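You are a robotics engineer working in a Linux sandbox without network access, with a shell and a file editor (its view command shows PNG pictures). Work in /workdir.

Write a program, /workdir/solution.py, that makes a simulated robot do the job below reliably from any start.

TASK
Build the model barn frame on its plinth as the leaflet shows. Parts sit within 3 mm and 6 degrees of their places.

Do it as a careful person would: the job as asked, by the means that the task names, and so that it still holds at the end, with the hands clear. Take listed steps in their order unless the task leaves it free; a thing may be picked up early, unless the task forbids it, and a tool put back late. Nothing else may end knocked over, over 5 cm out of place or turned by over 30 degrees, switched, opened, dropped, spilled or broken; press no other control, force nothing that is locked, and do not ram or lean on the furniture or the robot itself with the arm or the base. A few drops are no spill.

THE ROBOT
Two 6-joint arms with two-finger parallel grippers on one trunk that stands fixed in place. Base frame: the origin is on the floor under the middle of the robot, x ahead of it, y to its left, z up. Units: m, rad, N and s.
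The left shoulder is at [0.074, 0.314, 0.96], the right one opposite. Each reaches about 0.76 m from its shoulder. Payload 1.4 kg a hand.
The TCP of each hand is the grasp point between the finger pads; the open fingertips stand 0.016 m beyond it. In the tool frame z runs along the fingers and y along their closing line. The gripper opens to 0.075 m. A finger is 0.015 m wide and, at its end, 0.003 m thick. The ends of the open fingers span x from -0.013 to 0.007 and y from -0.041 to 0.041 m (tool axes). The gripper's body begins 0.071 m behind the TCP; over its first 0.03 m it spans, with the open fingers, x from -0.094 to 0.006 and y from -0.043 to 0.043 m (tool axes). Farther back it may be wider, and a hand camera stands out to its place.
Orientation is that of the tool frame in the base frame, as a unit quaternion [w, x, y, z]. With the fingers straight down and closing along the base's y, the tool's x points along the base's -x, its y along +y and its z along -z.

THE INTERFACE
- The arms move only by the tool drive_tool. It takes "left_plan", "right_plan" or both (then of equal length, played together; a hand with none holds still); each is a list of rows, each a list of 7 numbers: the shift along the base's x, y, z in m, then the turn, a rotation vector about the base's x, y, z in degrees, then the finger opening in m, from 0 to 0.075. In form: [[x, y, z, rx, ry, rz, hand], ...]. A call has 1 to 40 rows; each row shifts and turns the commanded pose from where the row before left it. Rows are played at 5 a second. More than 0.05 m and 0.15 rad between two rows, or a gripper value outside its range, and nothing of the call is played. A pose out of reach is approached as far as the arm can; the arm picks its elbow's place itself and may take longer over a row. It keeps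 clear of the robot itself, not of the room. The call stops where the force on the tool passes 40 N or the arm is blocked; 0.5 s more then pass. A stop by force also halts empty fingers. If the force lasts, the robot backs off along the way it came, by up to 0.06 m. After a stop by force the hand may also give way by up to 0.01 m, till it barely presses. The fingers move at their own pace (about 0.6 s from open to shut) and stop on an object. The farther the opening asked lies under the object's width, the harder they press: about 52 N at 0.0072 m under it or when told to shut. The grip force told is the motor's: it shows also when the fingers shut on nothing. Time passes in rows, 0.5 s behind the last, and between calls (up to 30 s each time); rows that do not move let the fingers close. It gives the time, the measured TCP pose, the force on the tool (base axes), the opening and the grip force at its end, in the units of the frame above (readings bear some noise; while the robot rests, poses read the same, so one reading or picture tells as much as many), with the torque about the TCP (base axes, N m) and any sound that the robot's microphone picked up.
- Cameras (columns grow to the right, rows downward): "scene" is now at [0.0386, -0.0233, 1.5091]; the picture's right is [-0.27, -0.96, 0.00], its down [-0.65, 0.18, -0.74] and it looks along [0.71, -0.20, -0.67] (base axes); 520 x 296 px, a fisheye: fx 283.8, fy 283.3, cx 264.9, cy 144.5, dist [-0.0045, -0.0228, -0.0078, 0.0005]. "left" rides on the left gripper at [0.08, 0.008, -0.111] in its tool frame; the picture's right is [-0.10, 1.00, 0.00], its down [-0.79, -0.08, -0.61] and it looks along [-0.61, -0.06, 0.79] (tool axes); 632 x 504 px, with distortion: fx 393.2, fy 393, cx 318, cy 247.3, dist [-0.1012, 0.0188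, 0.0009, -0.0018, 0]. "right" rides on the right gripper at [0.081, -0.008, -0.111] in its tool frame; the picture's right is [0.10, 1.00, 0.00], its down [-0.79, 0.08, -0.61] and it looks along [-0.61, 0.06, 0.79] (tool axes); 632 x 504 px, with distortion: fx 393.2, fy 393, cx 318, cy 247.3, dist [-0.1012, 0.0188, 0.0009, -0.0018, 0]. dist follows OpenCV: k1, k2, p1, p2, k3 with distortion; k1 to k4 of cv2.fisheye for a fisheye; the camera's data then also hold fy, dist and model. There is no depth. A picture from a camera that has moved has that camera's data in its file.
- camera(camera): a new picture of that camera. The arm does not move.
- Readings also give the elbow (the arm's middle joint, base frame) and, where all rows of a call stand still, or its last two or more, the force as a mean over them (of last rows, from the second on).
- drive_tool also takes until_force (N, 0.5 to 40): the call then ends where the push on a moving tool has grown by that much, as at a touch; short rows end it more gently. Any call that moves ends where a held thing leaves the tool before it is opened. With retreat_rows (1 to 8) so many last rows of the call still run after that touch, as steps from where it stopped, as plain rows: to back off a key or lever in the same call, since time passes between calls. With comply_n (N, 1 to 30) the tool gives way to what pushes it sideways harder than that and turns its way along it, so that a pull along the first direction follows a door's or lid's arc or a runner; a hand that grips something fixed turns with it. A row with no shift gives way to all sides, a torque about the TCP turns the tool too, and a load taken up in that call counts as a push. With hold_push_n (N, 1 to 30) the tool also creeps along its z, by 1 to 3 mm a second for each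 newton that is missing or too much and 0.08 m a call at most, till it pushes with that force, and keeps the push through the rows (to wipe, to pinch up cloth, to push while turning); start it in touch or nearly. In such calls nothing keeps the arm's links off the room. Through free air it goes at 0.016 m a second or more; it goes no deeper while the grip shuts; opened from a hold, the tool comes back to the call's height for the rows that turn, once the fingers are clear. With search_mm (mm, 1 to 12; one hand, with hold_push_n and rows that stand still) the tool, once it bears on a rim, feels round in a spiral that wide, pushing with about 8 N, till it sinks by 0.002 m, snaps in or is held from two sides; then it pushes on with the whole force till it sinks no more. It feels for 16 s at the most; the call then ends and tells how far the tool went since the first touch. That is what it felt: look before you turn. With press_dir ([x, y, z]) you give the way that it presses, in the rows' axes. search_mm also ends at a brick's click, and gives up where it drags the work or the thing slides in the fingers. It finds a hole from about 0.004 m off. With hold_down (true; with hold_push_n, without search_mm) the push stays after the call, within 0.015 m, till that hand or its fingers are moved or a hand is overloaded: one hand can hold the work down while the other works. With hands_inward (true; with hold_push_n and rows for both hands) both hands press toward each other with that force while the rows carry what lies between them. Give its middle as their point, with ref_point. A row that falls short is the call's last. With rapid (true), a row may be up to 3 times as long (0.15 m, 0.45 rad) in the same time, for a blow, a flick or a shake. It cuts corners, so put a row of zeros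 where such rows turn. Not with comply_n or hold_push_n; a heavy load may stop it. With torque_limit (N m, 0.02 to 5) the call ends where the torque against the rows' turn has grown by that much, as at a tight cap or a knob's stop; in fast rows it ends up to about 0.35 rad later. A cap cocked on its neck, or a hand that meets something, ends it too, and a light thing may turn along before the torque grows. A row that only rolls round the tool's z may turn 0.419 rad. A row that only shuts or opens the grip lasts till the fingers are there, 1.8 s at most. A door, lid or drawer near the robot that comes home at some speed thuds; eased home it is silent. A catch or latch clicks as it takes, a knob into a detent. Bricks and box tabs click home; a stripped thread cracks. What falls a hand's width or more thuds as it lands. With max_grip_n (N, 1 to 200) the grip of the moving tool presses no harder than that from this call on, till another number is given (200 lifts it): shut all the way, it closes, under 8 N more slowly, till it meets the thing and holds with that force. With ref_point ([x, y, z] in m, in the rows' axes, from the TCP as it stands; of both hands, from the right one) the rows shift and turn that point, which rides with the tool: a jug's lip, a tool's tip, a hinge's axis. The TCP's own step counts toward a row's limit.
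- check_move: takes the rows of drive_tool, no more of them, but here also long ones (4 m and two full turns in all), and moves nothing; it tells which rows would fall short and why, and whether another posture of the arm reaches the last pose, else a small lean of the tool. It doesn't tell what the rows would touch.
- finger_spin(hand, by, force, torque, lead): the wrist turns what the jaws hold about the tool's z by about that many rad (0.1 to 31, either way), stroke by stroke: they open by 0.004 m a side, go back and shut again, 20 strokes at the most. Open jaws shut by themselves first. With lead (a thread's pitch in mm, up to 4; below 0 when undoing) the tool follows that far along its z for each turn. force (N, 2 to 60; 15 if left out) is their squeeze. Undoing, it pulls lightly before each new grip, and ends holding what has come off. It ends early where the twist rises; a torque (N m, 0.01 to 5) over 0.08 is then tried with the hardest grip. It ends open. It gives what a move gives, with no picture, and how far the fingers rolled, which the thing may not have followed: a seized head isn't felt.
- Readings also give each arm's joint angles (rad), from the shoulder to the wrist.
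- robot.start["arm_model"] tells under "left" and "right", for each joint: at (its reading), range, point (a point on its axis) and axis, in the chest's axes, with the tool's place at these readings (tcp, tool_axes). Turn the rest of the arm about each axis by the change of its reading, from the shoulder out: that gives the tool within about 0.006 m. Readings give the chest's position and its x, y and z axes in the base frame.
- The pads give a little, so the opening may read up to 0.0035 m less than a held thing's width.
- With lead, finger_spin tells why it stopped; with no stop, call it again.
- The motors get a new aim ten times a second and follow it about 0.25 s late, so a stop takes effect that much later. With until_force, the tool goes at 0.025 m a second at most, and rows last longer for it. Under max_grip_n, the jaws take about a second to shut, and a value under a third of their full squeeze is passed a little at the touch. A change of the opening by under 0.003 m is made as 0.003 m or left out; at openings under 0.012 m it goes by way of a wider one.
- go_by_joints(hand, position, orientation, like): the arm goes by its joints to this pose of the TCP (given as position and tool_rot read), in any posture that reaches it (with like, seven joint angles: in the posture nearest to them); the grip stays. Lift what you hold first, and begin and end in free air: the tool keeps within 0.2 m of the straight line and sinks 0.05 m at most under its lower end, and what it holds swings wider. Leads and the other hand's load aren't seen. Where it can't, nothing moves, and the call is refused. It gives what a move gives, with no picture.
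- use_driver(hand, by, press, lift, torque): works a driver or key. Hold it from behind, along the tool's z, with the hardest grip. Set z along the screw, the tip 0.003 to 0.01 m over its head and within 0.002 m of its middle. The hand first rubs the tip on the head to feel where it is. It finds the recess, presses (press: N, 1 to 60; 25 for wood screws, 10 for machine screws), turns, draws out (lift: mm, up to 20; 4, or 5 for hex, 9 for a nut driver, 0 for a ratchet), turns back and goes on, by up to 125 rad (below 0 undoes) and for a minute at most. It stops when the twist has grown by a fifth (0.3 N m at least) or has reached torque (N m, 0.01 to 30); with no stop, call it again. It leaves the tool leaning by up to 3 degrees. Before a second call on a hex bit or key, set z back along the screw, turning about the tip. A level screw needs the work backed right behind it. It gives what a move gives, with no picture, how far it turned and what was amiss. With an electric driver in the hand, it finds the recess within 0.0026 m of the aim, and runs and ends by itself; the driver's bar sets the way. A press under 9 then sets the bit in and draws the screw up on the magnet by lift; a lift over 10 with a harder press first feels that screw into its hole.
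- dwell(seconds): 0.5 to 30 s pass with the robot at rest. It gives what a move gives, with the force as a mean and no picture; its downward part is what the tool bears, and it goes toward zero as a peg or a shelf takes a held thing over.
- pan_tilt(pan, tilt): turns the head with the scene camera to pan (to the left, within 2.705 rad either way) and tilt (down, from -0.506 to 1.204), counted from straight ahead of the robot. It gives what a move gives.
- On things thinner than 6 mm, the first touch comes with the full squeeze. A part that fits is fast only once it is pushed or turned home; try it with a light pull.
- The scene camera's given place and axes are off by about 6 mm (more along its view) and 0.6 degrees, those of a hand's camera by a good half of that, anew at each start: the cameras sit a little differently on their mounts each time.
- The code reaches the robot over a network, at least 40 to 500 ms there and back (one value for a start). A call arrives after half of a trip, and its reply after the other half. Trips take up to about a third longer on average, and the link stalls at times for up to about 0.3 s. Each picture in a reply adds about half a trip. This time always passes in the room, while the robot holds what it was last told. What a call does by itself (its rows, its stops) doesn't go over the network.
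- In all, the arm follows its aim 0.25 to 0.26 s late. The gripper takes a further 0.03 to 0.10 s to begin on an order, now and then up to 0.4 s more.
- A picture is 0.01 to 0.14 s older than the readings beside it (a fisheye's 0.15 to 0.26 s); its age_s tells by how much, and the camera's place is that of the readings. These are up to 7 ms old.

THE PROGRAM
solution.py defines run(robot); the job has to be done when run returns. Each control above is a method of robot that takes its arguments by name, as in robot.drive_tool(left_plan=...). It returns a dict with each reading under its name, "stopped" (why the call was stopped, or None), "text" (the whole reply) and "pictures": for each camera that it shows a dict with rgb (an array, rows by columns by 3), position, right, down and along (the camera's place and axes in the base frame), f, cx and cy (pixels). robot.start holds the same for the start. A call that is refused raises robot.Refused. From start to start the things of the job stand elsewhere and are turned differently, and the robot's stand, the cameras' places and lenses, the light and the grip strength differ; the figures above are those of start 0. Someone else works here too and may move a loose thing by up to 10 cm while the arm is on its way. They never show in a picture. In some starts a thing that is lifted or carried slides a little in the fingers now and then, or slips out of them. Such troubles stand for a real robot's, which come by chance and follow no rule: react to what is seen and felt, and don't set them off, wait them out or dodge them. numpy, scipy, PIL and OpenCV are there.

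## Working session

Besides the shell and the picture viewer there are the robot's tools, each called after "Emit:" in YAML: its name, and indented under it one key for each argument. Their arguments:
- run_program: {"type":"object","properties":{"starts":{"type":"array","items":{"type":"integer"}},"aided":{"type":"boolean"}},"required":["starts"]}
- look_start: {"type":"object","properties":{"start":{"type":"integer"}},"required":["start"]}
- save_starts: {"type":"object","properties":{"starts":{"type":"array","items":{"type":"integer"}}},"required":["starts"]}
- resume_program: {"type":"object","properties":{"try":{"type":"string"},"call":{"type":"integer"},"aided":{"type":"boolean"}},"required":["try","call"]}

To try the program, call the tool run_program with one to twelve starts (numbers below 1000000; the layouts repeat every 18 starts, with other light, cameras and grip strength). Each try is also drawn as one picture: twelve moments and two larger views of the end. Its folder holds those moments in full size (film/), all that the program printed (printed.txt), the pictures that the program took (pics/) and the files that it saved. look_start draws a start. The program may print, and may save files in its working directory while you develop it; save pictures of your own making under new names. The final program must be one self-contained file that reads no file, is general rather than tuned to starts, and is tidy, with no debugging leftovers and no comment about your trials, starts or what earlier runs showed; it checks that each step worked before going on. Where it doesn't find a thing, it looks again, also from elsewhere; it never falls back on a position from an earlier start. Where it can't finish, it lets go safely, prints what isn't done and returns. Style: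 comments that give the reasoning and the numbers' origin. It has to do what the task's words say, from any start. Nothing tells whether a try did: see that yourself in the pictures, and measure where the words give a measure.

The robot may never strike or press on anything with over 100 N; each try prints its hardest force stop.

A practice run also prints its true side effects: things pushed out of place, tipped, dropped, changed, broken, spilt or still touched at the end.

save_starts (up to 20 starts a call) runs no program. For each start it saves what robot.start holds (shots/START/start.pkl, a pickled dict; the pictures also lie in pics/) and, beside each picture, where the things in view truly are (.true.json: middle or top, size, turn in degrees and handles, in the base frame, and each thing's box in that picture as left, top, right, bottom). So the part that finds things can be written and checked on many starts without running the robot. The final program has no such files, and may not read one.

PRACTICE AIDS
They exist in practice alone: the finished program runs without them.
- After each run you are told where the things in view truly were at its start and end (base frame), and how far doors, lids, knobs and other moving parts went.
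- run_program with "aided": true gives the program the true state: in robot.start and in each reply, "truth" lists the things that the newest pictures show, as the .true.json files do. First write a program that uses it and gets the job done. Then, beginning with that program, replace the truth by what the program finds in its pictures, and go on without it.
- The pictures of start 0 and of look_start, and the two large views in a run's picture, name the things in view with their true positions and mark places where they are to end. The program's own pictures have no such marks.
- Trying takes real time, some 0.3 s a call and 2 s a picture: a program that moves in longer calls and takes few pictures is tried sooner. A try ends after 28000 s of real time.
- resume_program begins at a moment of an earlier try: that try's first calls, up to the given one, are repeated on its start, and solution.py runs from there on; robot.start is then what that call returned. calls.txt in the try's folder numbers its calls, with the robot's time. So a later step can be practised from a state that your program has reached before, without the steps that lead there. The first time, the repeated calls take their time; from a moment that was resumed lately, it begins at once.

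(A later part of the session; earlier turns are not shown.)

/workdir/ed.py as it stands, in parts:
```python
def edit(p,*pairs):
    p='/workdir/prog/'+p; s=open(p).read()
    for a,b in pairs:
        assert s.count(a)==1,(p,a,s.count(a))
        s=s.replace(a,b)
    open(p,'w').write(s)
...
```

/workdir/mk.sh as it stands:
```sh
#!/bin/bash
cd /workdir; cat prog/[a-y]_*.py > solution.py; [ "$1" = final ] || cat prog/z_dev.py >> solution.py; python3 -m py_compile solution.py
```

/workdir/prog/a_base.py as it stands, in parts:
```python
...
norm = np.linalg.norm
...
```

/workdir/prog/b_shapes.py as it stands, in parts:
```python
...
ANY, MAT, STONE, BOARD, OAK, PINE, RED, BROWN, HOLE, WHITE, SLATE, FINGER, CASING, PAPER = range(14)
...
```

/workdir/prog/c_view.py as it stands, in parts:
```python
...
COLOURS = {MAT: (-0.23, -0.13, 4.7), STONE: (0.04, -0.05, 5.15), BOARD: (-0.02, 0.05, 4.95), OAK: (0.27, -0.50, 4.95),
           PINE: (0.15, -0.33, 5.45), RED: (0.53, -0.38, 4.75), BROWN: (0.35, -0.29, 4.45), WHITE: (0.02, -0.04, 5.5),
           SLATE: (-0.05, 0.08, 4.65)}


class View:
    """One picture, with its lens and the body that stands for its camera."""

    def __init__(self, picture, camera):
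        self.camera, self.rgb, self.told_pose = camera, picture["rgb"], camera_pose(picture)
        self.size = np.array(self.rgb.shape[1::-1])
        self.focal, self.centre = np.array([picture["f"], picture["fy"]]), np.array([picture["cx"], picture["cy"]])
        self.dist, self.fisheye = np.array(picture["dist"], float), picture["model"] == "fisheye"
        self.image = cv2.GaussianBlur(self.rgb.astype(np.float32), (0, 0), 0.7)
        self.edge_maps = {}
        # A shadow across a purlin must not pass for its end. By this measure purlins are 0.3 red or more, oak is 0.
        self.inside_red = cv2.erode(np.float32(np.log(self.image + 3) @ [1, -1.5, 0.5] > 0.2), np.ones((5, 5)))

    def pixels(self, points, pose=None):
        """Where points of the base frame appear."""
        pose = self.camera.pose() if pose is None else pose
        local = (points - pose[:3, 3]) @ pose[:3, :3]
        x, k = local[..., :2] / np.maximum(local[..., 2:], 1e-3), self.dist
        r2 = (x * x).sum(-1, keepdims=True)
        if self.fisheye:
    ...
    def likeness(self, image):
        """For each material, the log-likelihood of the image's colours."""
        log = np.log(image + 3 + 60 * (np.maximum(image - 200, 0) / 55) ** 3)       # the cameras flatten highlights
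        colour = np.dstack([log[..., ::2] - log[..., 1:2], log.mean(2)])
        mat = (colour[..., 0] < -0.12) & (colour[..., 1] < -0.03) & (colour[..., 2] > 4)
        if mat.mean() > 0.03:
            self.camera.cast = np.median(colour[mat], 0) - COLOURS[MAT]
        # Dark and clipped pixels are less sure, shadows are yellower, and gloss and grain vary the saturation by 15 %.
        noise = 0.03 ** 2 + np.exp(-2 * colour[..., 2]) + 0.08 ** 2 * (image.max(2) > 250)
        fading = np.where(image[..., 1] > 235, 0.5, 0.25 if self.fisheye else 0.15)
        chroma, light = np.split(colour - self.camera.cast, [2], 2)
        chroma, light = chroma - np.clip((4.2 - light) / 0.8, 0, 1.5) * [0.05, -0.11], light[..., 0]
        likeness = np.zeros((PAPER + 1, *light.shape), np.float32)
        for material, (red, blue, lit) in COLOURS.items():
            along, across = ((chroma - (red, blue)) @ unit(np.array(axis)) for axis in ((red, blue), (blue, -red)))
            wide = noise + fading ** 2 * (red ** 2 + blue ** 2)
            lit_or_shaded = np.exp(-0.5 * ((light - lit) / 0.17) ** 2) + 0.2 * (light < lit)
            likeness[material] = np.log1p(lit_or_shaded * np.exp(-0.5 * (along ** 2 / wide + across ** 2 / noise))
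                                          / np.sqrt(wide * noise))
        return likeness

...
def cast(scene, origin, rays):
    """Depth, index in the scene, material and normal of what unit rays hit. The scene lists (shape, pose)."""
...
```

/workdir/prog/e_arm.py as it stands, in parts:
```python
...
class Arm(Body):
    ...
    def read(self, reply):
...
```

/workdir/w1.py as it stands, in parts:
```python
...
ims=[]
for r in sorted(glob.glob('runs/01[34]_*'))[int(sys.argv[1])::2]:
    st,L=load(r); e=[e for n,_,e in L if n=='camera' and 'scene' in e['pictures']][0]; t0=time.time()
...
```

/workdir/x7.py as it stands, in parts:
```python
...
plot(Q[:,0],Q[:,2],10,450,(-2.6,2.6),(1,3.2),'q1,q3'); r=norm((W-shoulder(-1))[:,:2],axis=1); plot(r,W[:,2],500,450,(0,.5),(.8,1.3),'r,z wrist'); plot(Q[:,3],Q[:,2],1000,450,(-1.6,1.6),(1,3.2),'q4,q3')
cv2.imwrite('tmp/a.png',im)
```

```bash
cd /workdir; cat > z1.py <<'E'
import cv2,glob,numpy as np,sys
def sheet(ims,c,f):
    h=max(i.shape[0] for i in ims); w=max(i.shape[1] for i in ims)
    ims=[cv2.copyMakeBorder(i,0,h-i.shape[0],0,w-i.shape[1],cv2.BORDER_CONSTANT) for i in ims]
    while len(ims)%c: ims.append(ims[0]*0)
    cv2.imwrite(f,np.vstack([np.hstack(ims[k:k+c]) for k in range(0,len(ims),c)]))
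ims=[]
for s in sys.argv[2:]:
    im=cv2.imread(f'shots/{s}/pics/000_{sys.argv[1]}.png'); im=cv2.resize(im,(400,int(400*im.shape[0]/im.shape[1])),interpolation=cv2.INTER_AREA)
    cv2.putText(im,s,(5,20),0,0.7,(0,0,255),2); ims.append(im)
sheet(ims,4,'tmp/a.png')
E
python z1.py scene 104 $(seq 200 218); cat rp.py
```

```text
# replay: exec(open('rp.py').read()); job=replay('runs/011_start1',stop=N)
import os,io,contextlib
os.environ['REPLAY']='1'
exec(open('dv.py').read())
exec(open('prog/z_dev.py').read())
class Done(BaseException): pass
SNAP={}
def load(run):
    if not run.startswith('runs'): run=glob.glob('runs/%s_*'%run)[0]
    st,L,*S=pickle.load(open(run+'/log.pkl','rb')); files=[f for f in sorted(glob.glob(run+'/pics/*.png'),key=lambda f:int(f.split('/')[-1].split('_')[0])) if '/000_' not in f]; k=0
    for n,kw,e in L:
        for c,p in e['pictures'].items(): p['file']=files[k]; assert c in files[k].split('/')[-1],(c,files[k]); k+=1
    for s in (S[0] if S else []): s['pic']=L[s['n']-1][2]['pictures'][s['cam']]
    SNAP[run]=S[0] if S else None
    return st,L
def pic(e):
    return {c:dict(p,rgb=cv2.imread(p['file'])[...,::-1].copy()) for c,p in e['pictures'].items()}
class Replay:
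    class Refused(Exception): pass
    def __init__(s,run,stop): s.start,s.L=load(run); s.i=0; s.stop=stop or len(s.L)
    def __getattr__(s,name):
        def call(**kw):
            if s.i>=s.stop: raise Done()
            n,k,e=s.L[s.i]
            if n!=name or set(k)!=set(kw): print('DIVERGED at',s.i+1,n,name); raise Done()
            s.i+=1; return dict(e,pictures=pic(e))
        return call
def replay(run_,stop=None,tail=600):
    try: run(Replay(run_,stop))
    except Done: pass
    print(LAST['text'][-tail:]); return JOB[0]
```

View /workdir/tmp/a.png

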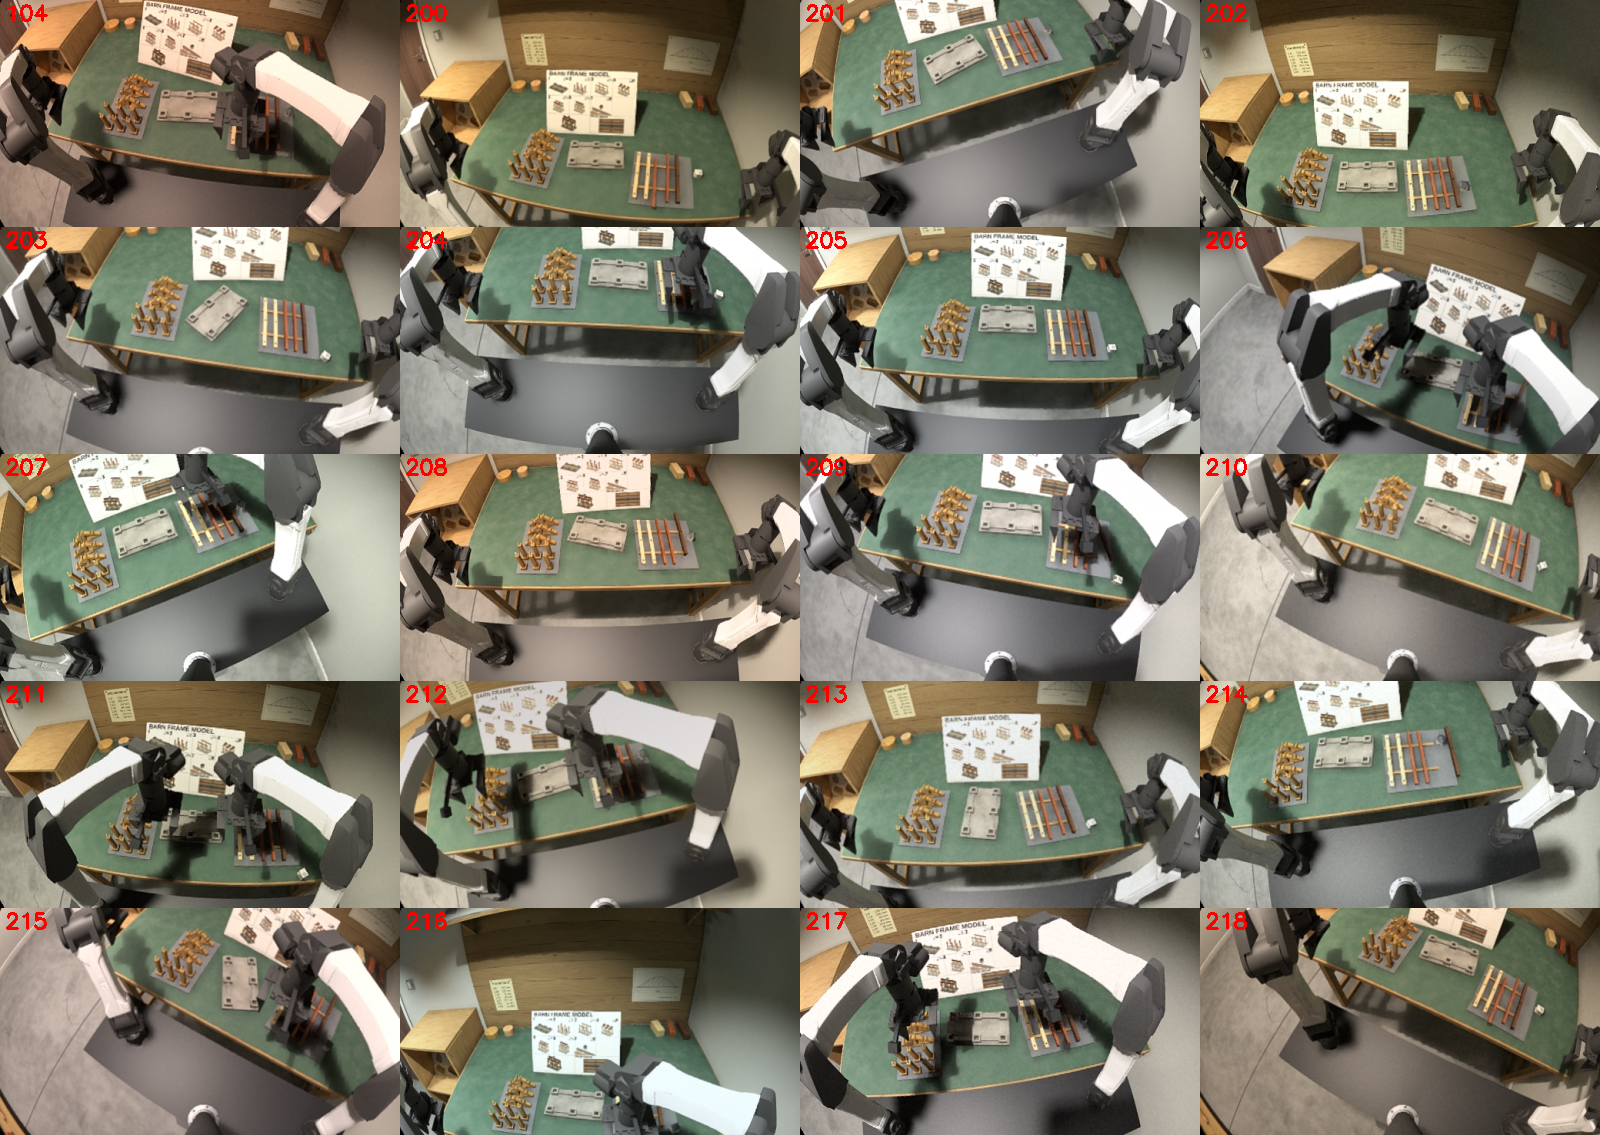

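```bash
cd /workdir; cat > z2.py <<'E'
exec(open('rp.py').read())
def est(image):
    log = np.log(image + 3 + 60 * (np.maximum(image - 200, 0) / 55) ** 3)
    colour = np.dstack([log[..., ::2] - log[..., 1:2], log.mean(2)])
    old = (colour[..., 0] < -0.12) & (colour[..., 1] < -0.03) & (colour[..., 2] > 4)
    o=np.median(colour[old],0)-COLOURS[MAT] if old.mean()>.03 else np.full(3,np.nan)
    lit=colour[colour[...,2]>4]
    if len(lit)<1000: return o,old.mean(),o*np.nan,0
    m=lit[lit[:,0]<=np.percentile(lit[:,0],6)]
    for _ in range(4):
        m=lit[norm(lit[:,:2]-np.median(m[:,:2],0),axis=1)<0.08]
    return o,old.mean(),np.median(m,0)-COLOURS[MAT],len(m)/old.size
np.set_printoptions(precision=2,suppress=True,floatmode='fixed',sign=' ')
for s in sorted(os.listdir('shots'),key=int):
    print('%4s'%s,end='')
    for c in ('scene','left','right'):
        im=cv2.GaussianBlur(cv2.imread(f'shots/{s}/pics/000_{c}.png')[...,::-1].astype(np.float32),(0,0),.7)
        o,a,n,b=est(im); print(' |',o[:2],n,'%.2f'%b,end='')
    print()
E
python z2.py; grep -n "cast" prog/*.py | grep -v "cast(" 
```

```text
   0 | [ 0.01 -0.05] [ 0.00 -0.05  0.14] 0.13 | [-0.00 -0.02] [-0.00 -0.02  0.22] 0.19 | [-0.03 -0.01] [-0.03 -0.01  0.37] 0.22
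   1 | [ 0.02 -0.03] [ 0.02 -0.03  0.21] 0.12 | [ 0.02 -0.04] [ 0.02 -0.04  0.18] 0.33 | [ 0.08 -0.06] [ 0.08 -0.05  0.39] 0.27
   2 | [ 0.05 -0.09] [ 0.05 -0.09 -0.17] 0.18 | [ 0.04 -0.08] [ 0.04 -0.08 -0.03] 0.20 | [ 0.00 -0.04] [ 0.00 -0.04 -0.11] 0.20
   3 | [ 0.05 -0.07] [ 0.05 -0.07 -0.04] 0.18 | [-0.00 -0.07] [-0.00 -0.07  0.00] 0.20 | [ 0.04 -0.10] [ 0.04 -0.10 -0.10] 0.15
   4 | [ 0.03 -0.10] [ 0.03 -0.10 -0.09] 0.21 | [ 0.03 -0.10] [ 0.03 -0.10 -0.02] 0.27 | [-0.02 -0.06] [-0.02 -0.07  0.05] 0.36
   5 | [-0.04  0.01] [-0.04  0.01  0.12] 0.14 | [ 0.00 -0.04] [ 0.00 -0.04  0.04] 0.25 | [-0.01 -0.02] [-0.01 -0.02  0.04] 0.20
   6 | [ 0.01 -0.05] [ 0.01 -0.05 -0.05] 0.17 | [ 0.04 -0.05] [ 0.04 -0.05  0.08] 0.22 | [ 0.02 -0.05] [ 0.02 -0.05  0.51] 0.18
   7 | [ 0.03 -0.11] [ 0.03 -0.11 -0.15] 0.16 | [ 0.03 -0.10] [ 0.03 -0.10 -0.09] 0.21 | [ 0.06 -0.11] [ 0.06 -0.11 -0.10] 0.18
   8 | [ 0.06 -0.13] [ 0.06 -0.13  0.21] 0.18 | [ 0.03 -0.09] [ 0.03 -0.09  0.22] 0.37 | [-0.01 -0.08] [-0.02 -0.08  0.20] 0.30
   9 | [-0.02 -0.03] [-0.03 -0.03 -0.06] 0.16 | [ 0.00 -0.05] [ 0.00 -0.05 -0.03] 0.30 | [ 0.01 -0.06] [ 0.01 -0.06  0.21] 0.32
  10 | [ 0.01 -0.10] [ 0.01 -0.10  0.05] 0.14 | [-0.01 -0.05] [-0.01 -0.05  0.00] 0.23 | [ 0.04 -0.09] [ 0.04 -0.10 -0.06] 0.16
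  11 | [ 0.06 -0.10] [ 0.06 -0.10  0.06] 0.09 | [ 0.05 -0.10] [ 0.05 -0.10  0.29] 0.30 | [ 0.02 -0.07] [ 0.02 -0.07  0.30] 0.30
  12 | [ 0.03 -0.05] [ 0.03 -0.05 -0.01] 0.14 | [ 0.03 -0.04] [ 0.03 -0.04  0.08] 0.25 | [ 0.04 -0.03] [ 0.04 -0.03  0.18] 0.30
  13 | [ 0.02  0.01] [ 0.02  0.01  0.13] 0.11 | [-0.00  0.03] [-0.00  0.03  0.41] 0.36 | [ 0.00  0.03] [ 0.00  0.03  0.27] 0.28
  14 | [ 0.09 -0.10] [ 0.09 -0.10  0.21] 0.15 | [ 0.07 -0.08] [ 0.07 -0.08  0.15] 0.26 | [ 0.09 -0.09] [ 0.10 -0.07  0.26] 0.31
  15 | [ 0.03 -0.10] [ 0.03 -0.10  0.03] 0.20 | [ 0.07 -0.11] [ 0.07 -0.11  0.17] 0.26 | [ 0.01 -0.09] [ 0.00 -0.09  0.09] 0.27
  16 | [ 0.03 -0.08] [ 0.03 -0.08 -0.07] 0.19 | [ 0.02 -0.07] [ 0.02 -0.07  0.11] 0.24 | [ 0.02 -0.07] [ 0.02 -0.07 -0.00] 0.34
  17 | [-0.00 -0.05] [-0.01 -0.06 -0.04] 0.17 | [ 0.01 -0.02] [ 0.01 -0.02  0.33] 0.32 | [ 0.02 -0.05] [ 0.02 -0.05  0.19] 0.36
 104 | [ nan  nan] [ 0.19 -0.14 -0.13] 0.14 | [ 0.02 -0.04] [ 0.02 -0.04 -0.03] 0.25 | [ 0.07 -0.07] [ 0.07 -0.07 -0.05] 0.31
 200 | [ 0.08 -0.18] [ 0.08 -0.18 -0.18] 0.19 | [ 0.04 -0.15] [ 0.04 -0.15 -0.02] 0.22 | [ 0.03 -0.15] [ 0.03 -0.15 -0.13] 0.21
 201 | [ 0.03 -0.06] [ 0.03 -0.06  0.09] 0.16 | [ 0.02 -0.06] [ 0.02 -0.06  0.03] 0.23 | [ 0.02 -0.05] [ 0.02 -0.05 -0.01] 0.16
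 202 | [ 0.03 -0.14] [ 0.03 -0.14 -0.03] 0.20 | [ 0.03 -0.14] [ 0.03 -0.14  0.06] 0.24 | [ 0.06 -0.14] [ 0.06 -0.14  0.13] 0.36
 203 | [ 0.04 -0.07] [ 0.04 -0.07  0.03] 0.20 | [ 0.03 -0.08] [ 0.03 -0.08  0.02] 0.24 | [ 0.05 -0.08] [ 0.05 -0.08  0.02] 0.24
 204 | [-0.01 -0.05] [-0.01 -0.05  0.07] 0.14 | [-0.02 -0.05] [-0.02 -0.05  0.12] 0.24 | [-0.02 -0.02] [-0.02 -0.02  0.28] 0.27
 205 | [-0.01 -0.04] [-0.01 -0.04  0.03] 0.19 | [-0.02 -0.03] [-0.02 -0.03  0.17] 0.19 | [-0.01 -0.02] [-0.02 -0.02  0.02] 0.16
 206 | [ 0.02 -0.02] [ 0.01 -0.02 -0.09] 0.09 | [ 0.00 -0.02] [ 0.00 -0.02  0.07] 0.29 | [-0.01  0.01] [-0.01  0.01  0.04] 0.28
 207 | [-0.00 -0.07] [-0.00 -0.07  0.12] 0.16 | [ 0.00 -0.05] [ 0.00 -0.05  0.05] 0.31 | [ 0.02 -0.04] [ 0.02 -0.04  0.19] 0.26
 208 | [ 0.09 -0.14] [ 0.11 -0.13  0.03] 0.18 | [ 0.00 -0.06] [ 0.00 -0.06  0.07] 0.19 | [ 0.05 -0.09] [ 0.05 -0.09 -0.08] 0.18
 209 | [ 0.03 -0.02] [ 0.03 -0.02  0.16] 0.16 | [-0.03 -0.00] [-0.03 -0.00  0.23] 0.32 | [ 0.03 -0.01] [ 0.04 -0.01  0.10] 0.34
 210 | [ 0.06 -0.09] [ 0.06 -0.09  0.11] 0.18 | [ 0.06 -0.10] [ 0.06 -0.10  0.12] 0.26 | [ 0.06 -0.11] [ 0.06 -0.11  0.17] 0.25
 211 | [ 0.03 -0.12] [ 0.03 -0.12 -0.07] 0.09 | [ 0.02 -0.11] [ 0.02 -0.11  0.21] 0.31 | [ 0.07 -0.12] [ 0.08 -0.11  0.07] 0.26
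 212 | [ 0.07 -0.10] [ 0.07 -0.10  0.05] 0.11 | [ 0.03 -0.09] [ 0.03 -0.09  0.24] 0.35 | [ 0.05 -0.11] [ 0.05 -0.11  0.35] 0.29
 213 | [ 0.02 -0.06] [ 0.02 -0.06  0.05] 0.19 | [ 0.02 -0.05] [ 0.02 -0.05  0.21] 0.28 | [ 0.03 -0.08] [ 0.03 -0.08  0.01] 0.25
 214 | [-0.00 -0.07] [-0.00 -0.07  0.06] 0.20 | [-0.02 -0.05] [-0.02 -0.05  0.28] 0.26 | [-0.01 -0.08] [-0.02 -0.08  0.17] 0.33
 215 | [ 0.09 -0.08] [ 0.10 -0.07 -0.05] 0.13 | [ 0.01 -0.03] [ 0.01 -0.03 -0.11] 0.31 | [ 0.05 -0.04] [ 0.05 -0.04  0.14] 0.29
 216 | [-0.04 -0.04] [-0.04 -0.04  0.04] 0.11 | [-0.01 -0.08] [-0.01 -0.08  0.03] 0.19 | [ 0.02 -0.08] [ 0.02 -0.08  0.09] 0.19
 217 | [ 0.04 -0.05] [ 0.04 -0.05  0.08] 0.14 | [-0.01 -0.02] [-0.01 -0.02  0.18] 0.33 | [ 0.02 -0.00] [ 0.02  0.00  0.17] 0.27
 218 | [ 0.09 -0.15] [ 0.09 -0.14 -0.19] 0.16 | [-0.00 -0.11] [-0.00 -0.11 -0.05] 0.19 | [ 0.00 -0.07] [ 0.00 -0.07 -0.13] 0.20
prog/c_view.py:9:# camera's cast taken off.
prog/c_view.py:72:            self.camera.cast = np.median(colour[mat], 0) - COLOURS[MAT]
prog/c_view.py:76:        chroma, light = np.split(colour - self.camera.cast, [2], 2)
prog/d_world.py:5:    return np.r_[np.broadcast_to(mm, 3) * MM, np.broadcast_to(degrees, 3) * DEG]
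prog/d_world.py:19:        # A camera's colour cast; the pictures in a row that missed a thing; whether it has to be searched for; and
prog/d_world.py:21:        self.cast, self.misses, self.lost, self.votes, self.fit = np.zeros(3), 0, False, 0, Fit(0, 0, 0, 0)
```

```bash
cd /workdir/prog; cat > /tmp/e.py <<'E'
exec(open('../ed.py').read()) if 0 else None
E
cd /workdir; cat ed.py; python - <<'E'
exec(open('ed.py').read())
edit('c_view.py',
('''           SLATE: (-0.05, 0.08, 4.65)}

''','''           SLATE: (-0.05, 0.08, 4.65)}


def colours(image):
    """The pixels in the terms of COLOURS. The cameras flatten highlights, which the cubic term undoes."""
    log = np.log(image + 3 + 60 * (np.maximum(image - 200, 0) / 55) ** 3)
    return np.concatenate([log[..., ::2] - log[..., 1:2], log.mean(-1, keepdims=True)], -1)


def colour_cast(image, last):
    """The mat is the least red of all surfaces, so its colour tells the camera's cast. A cast trades red for blue
    by up to 0.2, whereas a grey taken for the mat would add 0.35 to their sum: then the last cast is kept."""
    pixels = colours(image[::3, ::3]).reshape(-1, 3)
    lit = pixels[pixels[:, 2] >= min(4, np.median(pixels[:, 2]))]
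    mat = lit[lit[:, 0] <= np.percentile(lit[:, 0], 6)]
    for _ in range(4):
        middle = mat[norm(mat[:, :2] - np.median(mat[:, :2], 0), axis=1).argmin()]
        mat = lit[norm(lit[:, :2] - middle[:2], axis=1) < 0.08]
    found = np.median(mat, 0) - COLOURS[MAT]
    return found if len(mat) > 0.03 * len(pixels) and found[0] < 0.3 and found[:2].sum() < 0.15 else last

'''),
('''        self.edge_maps = {}
        # A shadow across a purlin must not pass for its end. By this measure purlins are 0.3 red or more, oak is 0.
        self.inside_red = cv2.erode(np.float32(np.log(self.image + 3) @ [1, -1.5, 0.5] > 0.2), np.ones((5, 5)))
''','''        self.edge_maps = {}
        self.cast = camera.cast = colour_cast(self.image, camera.cast)
        # A shadow across a purlin must not pass for its end. By this measure purlins are 0.3 red or more, oak is 0.
        redness = np.log(self.image + 3) @ [1, -1.5, 0.5] - self.cast @ [1, 0.5, 0]
        self.inside_red = cv2.erode(np.float32(redness > 0.2), np.ones((5, 5)))
'''),
('''        log = np.log(image + 3 + 60 * (np.maximum(image - 200, 0) / 55) ** 3)       # the cameras flatten highlights
        colour = np.dstack([log[..., ::2] - log[..., 1:2], log.mean(2)])
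        mat = (colour[..., 0] < -0.12) & (colour[..., 1] < -0.03) & (colour[..., 2] > 4)
        if mat.mean() > 0.03:
            self.camera.cast = np.median(colour[mat], 0) - COLOURS[MAT]
''','''        colour = colours(image)
'''),
('np.split(colour - self.camera.cast, [2], 2)','np.split(colour - self.cast, [2], 2)'))
E
./mk.sh; cat > z3.py <<'E'
# cast per picture over a run: spread
exec(open('rp.py').read())
np.set_printoptions(precision=2,suppress=True,floatmode='fixed',sign=' ')
for r in sys.argv[1:]:
  for c in ('scene','left','right'):
    C=[];no=0
    for f in sorted(glob.glob(r+'/pics/*_%s.png'%c))[::2]:
        im=cv2.GaussianBlur(cv2.imread(f)[...,::-1].astype(np.float32),(0,0),.7); k=colour_cast(im,None)
        if k is None: no+=1
        else: C.append(k)
    C=np.array(C); print(r,c,len(C),'none',no,np.median(C,0),C.min(0),C.max(0))
E
python z3.py runs/021_start10[0-4]
```

```text
def edit(p,*pairs):
    p='/workdir/prog/'+p; s=open(p).read()
    for a,b in pairs:
        assert s.count(a)==1,(p,a,s.count(a))
        s=s.replace(a,b)
    open(p,'w').write(s)
def between(p,a,b,new):
    p='/workdir/prog/'+p; s=open(p).read(); i=s.index(a); j=s.index(b,i) if b else len(s)
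    open(p,'w').write(s[:i]+new+s[j:])
runs/021_start100 scene 2 none 0 [ 0.02 -0.06  0.10] [ 0.02 -0.06  0.07] [ 0.02 -0.06  0.13]
runs/021_start100 left 51 none 0 [-0.02 -0.07 -0.07] [-0.03 -0.07 -0.24] [ 0.00 -0.05  0.09]
runs/021_start100 right 34 none 0 [ 0.03 -0.09  0.06] [ 0.01 -0.11 -0.21] [ 0.06 -0.07  0.30]
runs/021_start101 scene 2 none 0 [ 0.02 -0.06  0.03] [ 0.02 -0.06  0.03] [ 0.02 -0.06  0.03]
runs/021_start101 left 45 none 0 [ 0.08 -0.11  0.05] [ 0.07 -0.12 -0.24] [ 0.11 -0.09  0.22]
runs/021_start101 right 35 none 0 [ 0.03 -0.07  0.03] [ 0.02 -0.09 -0.26] [ 0.06 -0.05  0.32]
runs/021_start102 scene 2 none 0 [-0.01 -0.07 -0.00] [-0.02 -0.08 -0.02] [-0.01 -0.06  0.01]
runs/021_start102 left 53 none 0 [ 0.00 -0.10 -0.15] [-0.00 -0.10 -0.29] [ 0.03 -0.08  0.05]
runs/021_start102 right 32 none 3 [ 0.03 -0.08  0.09] [ 0.02 -0.09 -0.12] [ 0.06 -0.06  0.22]
runs/021_start103 scene 2 none 0 [ 0.03 -0.05  0.14] [ 0.03 -0.05  0.13] [ 0.03 -0.04  0.15]
runs/021_start103 left 52 none 0 [ 0.04 -0.06  0.15] [ 0.02 -0.08 -0.10] [ 0.06 -0.04  0.31]
runs/021_start103 right 42 none 0 [ 0.06 -0.08  0.12] [ 0.03 -0.11 -0.17] [ 0.09 -0.07  0.29]
runs/021_start104 scene 2 none 0 [ 0.18 -0.14 -0.18] [ 0.18 -0.15 -0.22] [ 0.19 -0.14 -0.14]
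runs/021_start104 left 1 none 0 [ 0.02 -0.04 -0.03] [ 0.02 -0.04 -0.03] [ 0.02 -0.04 -0.03]
runs/021_start104 right 1 none 0 [ 0.07 -0.07 -0.05] [ 0.07 -0.07 -0.05] [ 0.07 -0.07 -0.05]
```

```bash
cd /workdir; sed -i "s#sorted(glob.glob('runs/01\[34\]_\*'))\[int(sys.argv\[1\])::2\]#sorted(glob.glob(sys.argv[2]))[int(sys.argv[1])::2]#" w1.py; (python w1.py 0 'runs/02[01]_*' > tmp/w0.txt 2>&1 &  python w1.py 1 'runs/02[01]_*' > tmp/w1.txt 2>&1; wait); cat tmp/w0.txt tmp/w1.txt
```

```text
[635.6  25.3   0. ] yaw 1 up [-0. -0.  1.] 0.91 0.0 020_start11  plin 16 purl 16 purl 17 ridg 18 plat 17 plat 18 lant 163 up 1.0 6s
[648.3 214.    0. ] yaw -12 up [0. 0. 1.] 0.72 0.0 020_start14  plin 5 purl 41 purl 5 ridg 18 plat 21 plat 61 lant 49 up 1.0 6s
[747.2 164.1   0. ] yaw 4 up [-0. -0.  1.] 0.94 0.0 020_start2  plin 7 purl 5 purl 6 ridg 4 plat 6 plat 4 lant 81 up 1.0 6s
[647.7 205.1   0. ] yaw 2 up [-0.  0.  1.] 0.74 0.0 020_start4  plin 13 purl 15 purl 18 ridg 17 plat 15 plat 15 lant 50 up 1.0 6s
[730.9 -29.2   0. ] yaw 6 up [0. 0. 1.] 0.7 0.0 021_start100  plin 4 purl 8 purl 14 ridg 91 plat 7 plat 2 lant 46 up 1.0 6s
[700.9 -42.6   0. ] yaw 10 up [-0.  0.  1.] 0.91 0.0 021_start102  plin 49 purl 3 purl 45 ridg 17 plat 19 plat 11 lant 68 up 1.0 6s
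[640.6 222.8   0. ] yaw -13 up [-0. -0.  1.] 0.93 0.0 021_start104  plin 15 purl 27 purl 19 ridg 29 plat 17 plat 16 lant 66 up 1.0 6s
[632.4 122.2   0. ] yaw 0 up [ 0. -0.  1.] 0.85 0.0 021_start106  plin 4 purl 4 purl 5 ridg 9 plat 24 plat 16 lant 60 up 1.0 6s
[724.1 119.8   0. ] yaw -4 up [0. 0. 1.] 0.75 0.0 021_start108  plin 15 purl 6 purl 10 ridg 9 plat 9 plat 11 lant 119 up 1.0 6s
[655.5 104.5   0. ] yaw -6 up [ 0. -0.  1.] 0.91 0.0 020_start13  plin 10 purl 14 purl 42 ridg 17 plat 67 plat 51 lant 198 up 1.0 6s
[630.4 136.2   0. ] yaw 1 up [0. 0. 1.] 0.71 0.0 020_start16  plin 14 purl 12 purl 13 ridg 11 plat 11 plat 12 lant 59 up 1.0 6s
[711.3 -16.    0. ] yaw -5 up [-0. -0.  1.] 0.92 0.0 020_start3  plin 13 purl 17 purl 18 ridg 19 plat 18 plat 14 lant 63 up 1.0 6s
[620.  -10.3   0. ] yaw -2 up [-0.  0.  1.] 0.84 0.0 020_start9  plin 12 purl 14 purl 55 ridg 12 plat 13 plat 12 lant 10 up 1.0 6s
[636.6   6.5   0. ] yaw 2 up [-0.  0.  1.] 0.88 0.0 021_start101  plin 3 purl 3 purl 8 ridg 3 plat 7 plat 6 lant 153 up 1.0 6s
[635.  113.5   0. ] yaw -6 up [-0. -0.  1.] 0.82 0.0 021_start103  plin 8 purl 9 purl 9 ridg 11 plat 11 plat 9 lant 186 up 1.0 6s
[681.8   1.1   0. ] yaw -1 up [0. 0. 1.] 0.81 0.0 021_start105  plin 8 purl 13 purl 11 ridg 13 plat 11 plat 10 lant 104 up 1.0 6s
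[639.3  91.    0. ] yaw -4 up [-0. -0.  1.] 0.71 0.0 021_start107  plin 7 purl 11 purl 10 ridg 12 plat 8 plat 8 lant 62 up 1.0 6s
[611.6  28.6   0. ] yaw 3 up [-0.  0.  1.] 0.63 0.0 021_start109  plin 12 purl 10 purl 13 ridg 13 plat 11 plat 12 lant 51 up 1.0 6s
```

```bash
cd /workdir; cat prog/j_job.py
```

```text
# ---------------------------------------------------------------------------------------------------- the job

Seat = collections.namedtuple("Seat", "kind step place")
# One pick and put: the part's twin to take, the body to leave it on and its pose there, and the fingers' opening for
# taking and for leaving it.
Leg = collections.namedtuple("Leg", "cost part arm grip twin base place taking leaving")

# The leaflet's steps, as poses on the plinth (x, y, z in mm, quarter turns). The heights add up from the sockets' floor.
SEATS = [Seat(kind, step, shift(x * MM, y * MM, z * MM) @ turn(Z, quarter * np.pi / 2))
         for step, (kind, spots, z, quarter) in enumerate([
             ("post", SOCKETS, 14, 0), ("plate", [(0, -48), (0, 48)], 110, 0), ("truss", [(-96, 0), (0, 0), (96, 0)], 120, 1),
             ("purlin", [(0, -38), (0, 38)], 154, 0), ("ridge", [(0, 0)], 180, 0), ("lantern", [(0, 0)], 193, 0)])
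         for x, y in spots]
# How far a part sinks from its first possible touch to its seat (mm).
DEPTH = {"post": 16, "plate": 19, "truss": 9, "purlin": 9, "ridge": 9, "lantern": 9}
# Pegs, sockets and slots centre the other parts, but nothing locates these two lengthwise. Of the 3 mm allowed, 1 is
# kept for the pictures' error, and the ridge leaves another 0.6 for the play of the lantern that it carries.
SLIDING = {"purlin": 2 * MM, "ridge": 1.4 * MM}
LEG_COST = 10
SLAB = Shape([(block(240, 140, 0, 14), STONE)], spacing=8 * MM)


class Job(Scene):
    def __init__(self, robot):
        super().__init__(robot)
        self.tries = collections.Counter()

    # ---- planning

    def efforts(self, kind, poses, grips=None):
        """The efforts of holding a part at each pose: an array by pose, arm, grip and twin."""
        grips = grips or GRIPS[kind]
        tools = np.asarray(poses)[:, None, None] @ twins(kind) @ np.array([grip.T for grip in grips])[:, None]
        return np.stack([self.effort(arm, tools) for arm in self.arms], 1) + [[grip.cost] for grip in grips]

    def room(self, arm, part, grip, T):
        """The widest useful opening with which the hand gets down round the part at T, or 0 if there is none."""
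        obstacles = self.obstacles(part) + [(part.shape, T)]
        for opening in grip.width + np.array([16, 11, 7]) * MM:
            if all(clearance(arm.solids(shift(z=z) @ T @ grip.T, opening), obstacles, 1.5 * MM) >= 1.5 * MM
                   for z in (0, 0.015, 0.03)):
                return opening
        return 0

    def stops(self, part):
        """Poses in which the part may be set down: on the table or the tray, where it is flat for 15 mm round."""
        relief = Relief(self.table, [body for body in self.things + self.scenery[1:] if body is not part])
        poses = []
        for axis, angle in RESTS[part.kind] * (1200 // len(RESTS[part.kind])):
            rest = turn(axis, angle * DEG)
            outline = carry(rest, part.shape.outline)
            low, high = outline.min(0), outline.max(0)
            T = shift(*RNG.uniform((0.2, -0.5), (0.65, 0.5))) @ turn(Z, RNG.uniform(0, 2 * np.pi))
            ground = carry(T, box(*(np.arange(low[k] - 0.015, high[k] + 0.017, 0.004) for k in (X, Y)), (0,)))
            heights = relief.heights[tuple(relief.cells(ground).T)]
            if np.ptp(heights) < 1 * MM and heights[0] < 0.01 and self.inset(carry(self.table.pose(), ground)).min() > 0.02:
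                poses.append(self.table.pose() @ shift(z=heights[0] - low[Z]) @ T @ rest)
        return poses

    def plan(self, part, base, goals, stops=()):
        """The first leg of the cheapest chain of grips that takes the part to one of the goals on the base, if need be by
        way of stops, where it is set down and taken anew. None if there is no such chain."""
        poses, grips, turns, openings = [part.pose(), *stops, *goals], GRIPS[part.kind], twins(part.kind), {}
        if part.parent in self.arms:
            grips = grips + [Grip(inv(part.T), part.parent.width, 0)]
        table = self.efforts(part.kind, poses, grips).reshape(len(poses), -1, len(turns))
        if part.parent in self.arms:
            present = 0, (self.arms.index(part.parent) + 1) * len(grips) - 1, 0
            table[0], table[present], openings[present] = np.inf, 0, 0
        while True:
            # Costs to go, for ever more legs. Room for the hand is costly to check, so only the best chain's is.
            best, togo = table.min(2), [np.r_[np.full(len(stops) + 1, np.inf), np.zeros(len(goals))]]
            for _ in range(3):
                togo.append(LEG_COST + (best + (best + togo[-1][:, None]).min(0)).min(1))
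            del togo[np.argmin([costs[0] for costs in togo]) + 1:]
            if togo[-1][0] == np.inf:
                return None
            chain, here = [], 0
            for rest in togo[-2::-1]:
                there, hold = np.unravel_index((best[here] + best + rest[:, None]).argmin(), best.shape)
                chain += [(k, hold, table[k, hold].argmin()) for k in (here, there)]
                here = there
            unchecked = [link for link in chain if link not in openings]
            for k, hold, twin in unchecked:
                arm, grip = self.arms[hold // len(grips)], grips[hold % len(grips)]
                opening = openings[k, hold, twin] = self.room(arm, part, grip, poses[k] @ turns[twin])
                table[k, hold, twin] += 0.3 * (16 - (opening - grip.width) / MM) if opening else np.inf
            if not unchecked:
                (_, hold, take), (k, _, leave) = chain[:2]
                base = base if len(chain) == 2 else self.table
                return Leg(togo[-1][0], part, self.arms[hold // len(grips)], grips[hold % len(grips)], turns[take],
                           base, inv(base.pose()) @ poses[k] @ turns[leave], openings[chain[0]], openings[chain[1]])

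    # ---- the plinth

    def plinth_cost(self, poses):
        """How hard the parts are to place with the plinth at each of the poses; 14 stands for a regrip."""
        total = 0
        for kind, _, place in self.open_seats():
            taking = self.efforts(kind, [part.pose() for part in self.parts if part.kind == kind]).min(3)
            placing = self.efforts(kind, poses @ place).min(3)
            direct = np.minimum((taking + placing[:, None]).min((2, 3)), 14).mean(1)
            total = total + (direct + np.minimum(placing.min((1, 2)), 30) / 2) * (0.3 if kind == "post" else 1)
        return total

    def drag_plan(self):
        """The arms reach the roof only on a plinth that stands near, between the boards. Returns the leg that drags
        it there, or None if it stands well enough."""
        plinth, here = self.plinth, self.plinth.pose()
        others = [(body.shape, body.pose()) for body in self.things + self.scenery[1:] if not body.within(plinth)]
        boards = [(body.shape, body.pose()) for body in (self.rack, self.tray)]
        middle = (self.rack.middle() + self.tray.middle())[Y] / 2
        poses = [shift(x, middle + y, here[Z, 3]) @ turn(Z, heading(here) + a * DEG) for x in np.arange(0.32, 0.53, 0.015)
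                 for y in np.arange(-0.09, 0.091, 0.015) for a in np.arange(-90, 90, 7.5)]
        poses = [T for T in poses if self.inset(carry(T, SLAB.outline)).min() > 0.008
                 and clearance([(SLAB, T)], boards, 0.015) >= 0.015]
        steps = np.array([offset(here, T) for T in [here] + poses])
        cost = self.plinth_cost(np.array([here] + poses)) + 10 * norm(steps[:, :3], axis=1) + 2 * abs(steps[:, 5])
        cost[1:] += 5
        # On its way it keeps 5 mm from everything, or at least does not come closer than it is.
        gaps = [clearance([(SLAB, here)], [other], 6 * MM) - 1 * MM for other in others]
        for k in np.argsort(cost)[:(cost < cost[0]).sum()]:
            way = [nudged(here, steps[k] * f) for f in np.linspace(0, 1, 10)]
            if all(gap < -1 * MM or clearance([(SLAB, T) for T in way], [other], gap) >= gap for other, gap in zip(others, gaps)):
                holds = self.efforts("plinth", way[::3]).max(0)
                for side, index, turned in zip(*np.unravel_index(np.argsort(holds, None)[:np.isfinite(holds).sum()], holds.shape)):
                    arm, grip, twin = self.arms[side], GRIPS["plinth"][index], twins("plinth")[turned]
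                    opening = min(self.room(arm, plinth, grip, T @ twin) for T in way[::3])
                    if opening:
                        return Leg(cost[k], plinth, arm, grip, twin, self.table, inv(self.table.pose()) @ way[-1], opening, opening)
        return None

    def drag(self, leg):
        """The plinth weighs about as much as a hand may lift, so it slides, gripped by a middle socket."""
        arm, plinth = leg.arm, self.plinth
        self.reach(leg)
        self.close(leg, 60)
        held = inv(arm.pose()) @ plinth.pose()
        try:
            arm.haul(self.table.pose() @ leg.place @ inv(held))
        finally:
            T = inv(self.table.pose()) @ arm.pose() @ held
            plinth.attach(self.table, shift(*T[:2, 3]) @ turn(Z, heading(T)), spread((4, 4, 0), (0, 0, 2)))
        arm.grip(leg.leaving)
        arm.line(self.above(arm, arm.pose(), 0.05))
        self.watch(arm, plinth)

    # ---- handling

    def above(self, arm, T, wanted):
        """T, raised by as much of the wanted height as the arm reaches."""
        for z in np.linspace(wanted, 0, 8):
            if arm.solve(shift(z=z) @ T)[1] > 0.04:
                break
        return shift(z=z) @ T

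    def reach(self, leg):
        """Bring the open fingers round the part: first 6 mm over its top, until the picture shows them in line."""
        arm, part = leg.arm, leg.part
        planned = part.pose() @ leg.twin @ leg.grip.T
        self.attempt = arm, planned

        def tool():
            T = part.pose() @ leg.twin @ leg.grip.T
            if norm(offset(planned, T) * [1, 1, 1, 0.1, 0.1, 0.1]) > 0.025:
                raise Setback(f"the {part.kind} lies otherwise than it seemed")
            return T

        top = carry(part.pose(), part.shape.outline)[:, Z].max()
        rise = np.clip(top + 6 * MM - carry(planned, [0, 0, 0.018])[Z], 0.012, 0.06)
        arm.opening = leg.taking
        self.travel(arm, self.above(arm, planned, rise + 0.04))
        self.watch(arm, part)
        for attempt in range(3):
            for _ in range(3):
                arm.creep(self.above(arm, tool(), rise))
                self.watch(arm, part)
                if norm(offset(arm.pose(), tool())[:2]) < 2 * MM:
                    break
            arm.line(tool())
            self.watch(arm, part)
            miss = offset(arm.pose(), tool())
            if max(norm(miss[:2]) - 1 * MM, abs(miss[Z])) < (2.6 + 0.7 * attempt) * MM:
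                return
            arm.line(self.above(arm, tool(), rise))
        raise Setback(f"the fingers did not get round the {part.kind}")

    def close(self, leg, force):
        leg.arm.grip(0, force)
        if abs(leg.arm.width - leg.grip.width) > 4 * MM:
            leg.part.misses = 2
            raise Setback(f"the grip missed the {leg.part.kind}")

    def pick(self, leg):
        arm, part = leg.arm, leg.part
        self.reach(leg)
        self.close(leg, 40)
        # The fingers centre the part and square it to their faces.
        ideal = inv(leg.grip.T)
        step = offset(ideal, inv(arm.pose()) @ part.pose() @ leg.twin)
        part.attach(arm, nudged(ideal, step * [1, 0, 1, 0, 1, 0]), spread((0.7, 0.2, 0.7), (1, 0.7, 0.7)), PINCH)
        arm.held = part
        arm.line(self.above(arm, arm.pose(), 0.035))
        self.watch(arm, part)

    def pressed_pose(self, arm, base):
        """The held part's pose on the base while the hand presses it down. A few newtons make the frame lean by up to
        5 mm and the arm's gears change sides; all that springs back, so nothing else is kept of this picture."""
        before = self.world.save()
        self.roof.loosen(spread((3, 3, 0.3), (0, 0, 0.7)))
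        for post in self.parts:
            post.loosen(spread(0, (1.5, 1.5, 0)) * (post.parent is self.plinth))
        arm.loosen(np.r_[np.full(6, 0.3 * DEG), np.zeros(18)])
        arm.held.loosen(spread((0.5, 0.1, 0.5), (1, 1, 0.5)), PINCH)
        self.look(arm)
        T = inv(base.pose()) @ arm.held.pose()
        self.world.restore(before)
        return T

    def put(self, leg):
        """Set the held part down on the base: hover until the picture shows it in line, lower it, and let go only
        when the picture shows it home."""
        arm, part, base, place = leg.arm, leg.part, leg.base, leg.place
        seating, corners = base is not self.table, box(*zip(part.shape.low, part.shape.high))
        feet = corners[np.argsort(carry(place, corners)[:, Z])[:4]]
        hover, bias = ((DEPTH[part.kind] + 6) if seating else 15) * MM, np.zeros(3)
        lengthwise, watched = place[:3, X] * (seating and part.kind in SLIDING), (part, self.plinth) * seating
        self.attempt = arm, base.pose() @ place @ inv(part.T)

        def tool(z, aside=0):
            return base.pose() @ shift(*(bias + aside)[:2], z) @ place @ inv(part.T)

        def error(T):
            return carry(T, feet) - carry(place, feet)

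        def lower():
            # The soft arm presses with about 1 N for each mm of extra aim, and its height scatters by 2 mm.
            # The picture tells a held part's height to 2 mm, while a part that is caught stands high by its whole depth.
            aside = 0
            for depth, slack in ((4, 1.5), (7, min(0.35 * DEPTH[part.kind], 4.5))):
                arm.line(tool(-depth * MM, aside), 0.01, free=False)
                T = self.pressed_pose(arm, base)
                if max(error(T)[:, Z].mean(), error(T)[:, Z].max() - 1.5 * MM) < slack * MM:
                    return T, True
                aside = -error(T).mean(0)
            return T, False

        self.travel(arm, self.above(arm, tool(hover), 0.03))
        self.watch(arm, *watched)
        for attempt in range(5):
            for _ in range(4 if seating else 1):
                arm.creep(tool(hover))
                self.watch(arm, *watched)
                if norm((error(inv(base.pose()) @ part.pose()) - bias)[:, :2], axis=1).max() < 1.1 * MM:
                    break
            T, home = lower()
            along = error(T).mean(0) @ lengthwise
            if not seating or (home and abs(along) < (1 + 0.2 * attempt) * MM):
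                break
            bias -= 0.5 * home * along * lengthwise
            arm.line(tool(hover))
        else:
            raise Setback(f"the {part.kind} does not go home")

        # Let go, it settles into its seat, and keeps only the offsets that the seat leaves free.
        step = np.r_[along * lengthwise, 0, 0, 0] if seating else offset(place, T) * [1, 1, 0, 0, 0, 1]
        arm.grip(leg.leaving)
        arm.held = None
        part.attach(base, nudged(place, step), spread((0.7, 0.7, 0.5), 0.7) * (1 if seating else 2))
        arm.line(self.above(arm, arm.pose(), 0.055))
        self.watch(arm, part)
        if lengthwise.any():
            self.gauge([arm.camera.pose()[:3, 3]])

    def gauge(self, seen):
        """Look at the roof twice, and on until the ends of all its beams have been seen: the hand that lays a beam
        sees it end-on, and may have shifted the others."""
        beams = [part for part in self.parts if part.kind in SLIDING and part.parent is self.roof and not part.lost]
        while len(seen) < (5 if beams else 2):
            self.inspect(self.plinth.middle() + [0, 0, 0.14], seen)
            beams = [beam for beam in beams if beam.fit.ends < 6 or beam.fit.share < FAIR_SHARE]

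    def recover(self, setback):
        """Note a part that has gone, open a hand that holds none, and get clear upward."""
        print("Setback:", setback)
        attempt, self.attempt = self.attempt, None
        self.failures += [attempt] * bool(attempt)
        for arm in self.arms:
            part = arm.held
            if part and arm.width < 4 * MM:
                part.attach(self.table, shift(*carry(inv(self.table.pose()), part.middle())[:2]), spread(0, 0))
                arm.held, part.lost = None, True
            with contextlib.suppress(Setback):
                if not arm.held and arm.opening == 0:
                    arm.grip(arm.width + 14 * MM)
                if attempt and attempt[0] is arm:
                    arm.line(self.above(arm, arm.pose(), 0.04))

    # ---- the order of work

    def occupant(self, seat, strict):
        """The part that sits in a seat: strictly, well within the task's 3 mm and 6 degrees, or else within twice that.
        The limit for sliding beams widens with every try, so that they are not laid anew for ever."""
        for part in self.parts:
            if part.kind == seat.kind and not part.lost and part.parent not in self.arms:
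                for T in self.plinth.pose() @ seat.place @ twins(part.kind):
                    apart = (part.middle() - carry(T, part.shape.middle)) @ T[:3, :3]
                    share = max(norm(apart) / (3 * MM), norm(offset(T, part.pose())[3:]) / (6 * DEG))
                    along = abs(apart[X]) - 0.3 * MM * (self.tries[part] - 1)
                    if share < 0.9 and along < SLIDING.get(part.kind, 1) or share < 2 and not strict:
                        return part
        return None

    def occupants(self):
        """Seat by seat. A part that bears well seated parts cannot be far off, whatever the pictures make of it."""
        found, top = [], 0
        for seat in SEATS[::-1]:
            found.insert(0, self.occupant(seat, seat.step >= top))
            top = max(top, seat.step * bool(found[0]))
        return found

    def open_seats(self):
        return [seat for seat, part in zip(SEATS, self.occupants()) if not part]

    def confirm(self):
        """Make sure of all that pictures have missed: the boards first, since what stands on them goes with them.
        Deep in the frame's shadow pictures may miss a part that is proved by what it bears."""
        for body in sorted(self.things, key=lambda body: body in self.parts):
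            steps = {part: seat.step for seat, part in zip(SEATS, self.occupants()) if part}
            proved = any(step > steps.get(body, np.inf) and not part.misses for part, step in steps.items())
            if (body.lost or body.misses >= 2) and not proved and body.parent not in self.arms:
                self.verify(body)

    def next_leg(self):
        """The leg to go next, or None when all seats are filled."""
        placed, seats = self.occupants(), self.open_seats()
        self.seated = [part for part in placed if part and part.kind not in SLIDING]
        if not seats:
            return None
        loose = [part for part in self.parts if part not in placed]
        kind = seats[0].kind
        # Far seats first, so that the camera need not look past what is built.
        near = shoulder(1 if kind in ("post", "truss") else -1)
        base, places = self.plinth if kind == "post" else self.roof, [seat.place for seat in seats if seat.kind == kind]
        if kind == "lantern":
            base, places = placed[-2], [inv(SEATS[-2].place) @ SEATS[-1].place]
        goals = sorted((base.pose() @ place for place in places), key=lambda T: -norm((T[:3, 3] - near)[:2]))

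        # What is in a hand comes first, then what lies astray on the plinth, from the top down.
        def astray(part):
            return (np.abs(carry(inv(self.plinth.pose()) @ part.pose(), part.shape.outline))[:, :2] < SLAB.high[:2]).all(1).any()

        urgent = [arm.held for arm in self.arms if arm.held] or sorted(filter(astray, loose), key=lambda p: -p.middle()[Z])[:1]
        choice = [part for part in urgent or loose if part.kind == kind and not (urgent and part.misses)]
        for stopping in (False, True):
            for targets in [goals] if urgent else [[goal] for goal in goals]:
                legs = [self.plan(part, base, targets, self.stops(part) if stopping or self.tries[part] > 1 else ())
                        for part in choice]
                legs = [leg for leg in legs if leg]
                if legs:
                    return min(legs, key=lambda leg: leg.cost + 20 * norm((leg.part.middle() - shoulder(leg.arm.side))[:2]))
        leg = self.plan(urgent[0], self.table, self.stops(urgent[0])) if urgent else self.drag_plan()
        if not leg:
            raise Setback(f"no hand can bring a {kind} to its place")
        return leg

    def advance(self):
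        """Do the next thing that is needed. Returns whether there was any."""
        self.attempt = None
        if not any(arm.held for arm in self.arms):
            self.confirm()
        leg = self.drag_plan() if self.tries[self.plinth] < 3 and set(self.tries) <= {self.plinth} else None
        leg = leg or self.next_leg()
        if leg:
            self.tries[leg.part] += 1
            if leg.part is self.plinth:
                self.drag(leg)
            else:
                if not leg.arm.held:
                    self.pick(leg)
                self.put(leg)
        return bool(leg)

    def orient(self):
        """The head sees the whole table at a tilt of 1.05 rad; if that picture misleads, others are tried."""
        for tilt in (1.05, 0.95, 1.15):
            try:
                self.survey(tilt)
                return self.confirm()
            except Setback as setback:
                self.recover(setback)
        raise Setback("the parts cannot all be found")

    def build(self):
        self.orient()
        setbacks, checked = 0, False
        # 15 legs would do; the limits only end a job that gets nowhere.
        while setbacks < 20 and sum(self.tries.values()) < 60:
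            try:
                if self.advance():
                    checked = False
                elif checked:
                    return
                else:
                    self.gauge([])
                    checked = True
            except Setback as setback:
                setbacks += 1
                self.recover(setback)
        raise Setback("too much has gone wrong")

    def withdraw(self):
        """Set down what a hand still holds, and take the hands away."""
        for arm in sorted(self.arms, key=lambda arm: arm.parked):
            for _ in range(3):
                try:
                    leg = arm.held and self.plan(arm.held, self.table, self.stops(arm.held))
                    if leg:
                        self.put(leg)
                    self.park(arm)
                    break
                except Setback as setback:
                    self.recover(setback)


def run(robot):
    job = Job(robot)
    try:
        job.build()
        print("The frame is built.")
    except (Setback, robot.Refused) as reason:
        missing = collections.Counter(seat.kind for seat in (job.open_seats() if job.parts else SEATS))
        print(f"Not finished: {reason}. Not in place:", ", ".join(f"{count} x {kind}" for kind, count in missing.items()))
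    job.withdraw()
```

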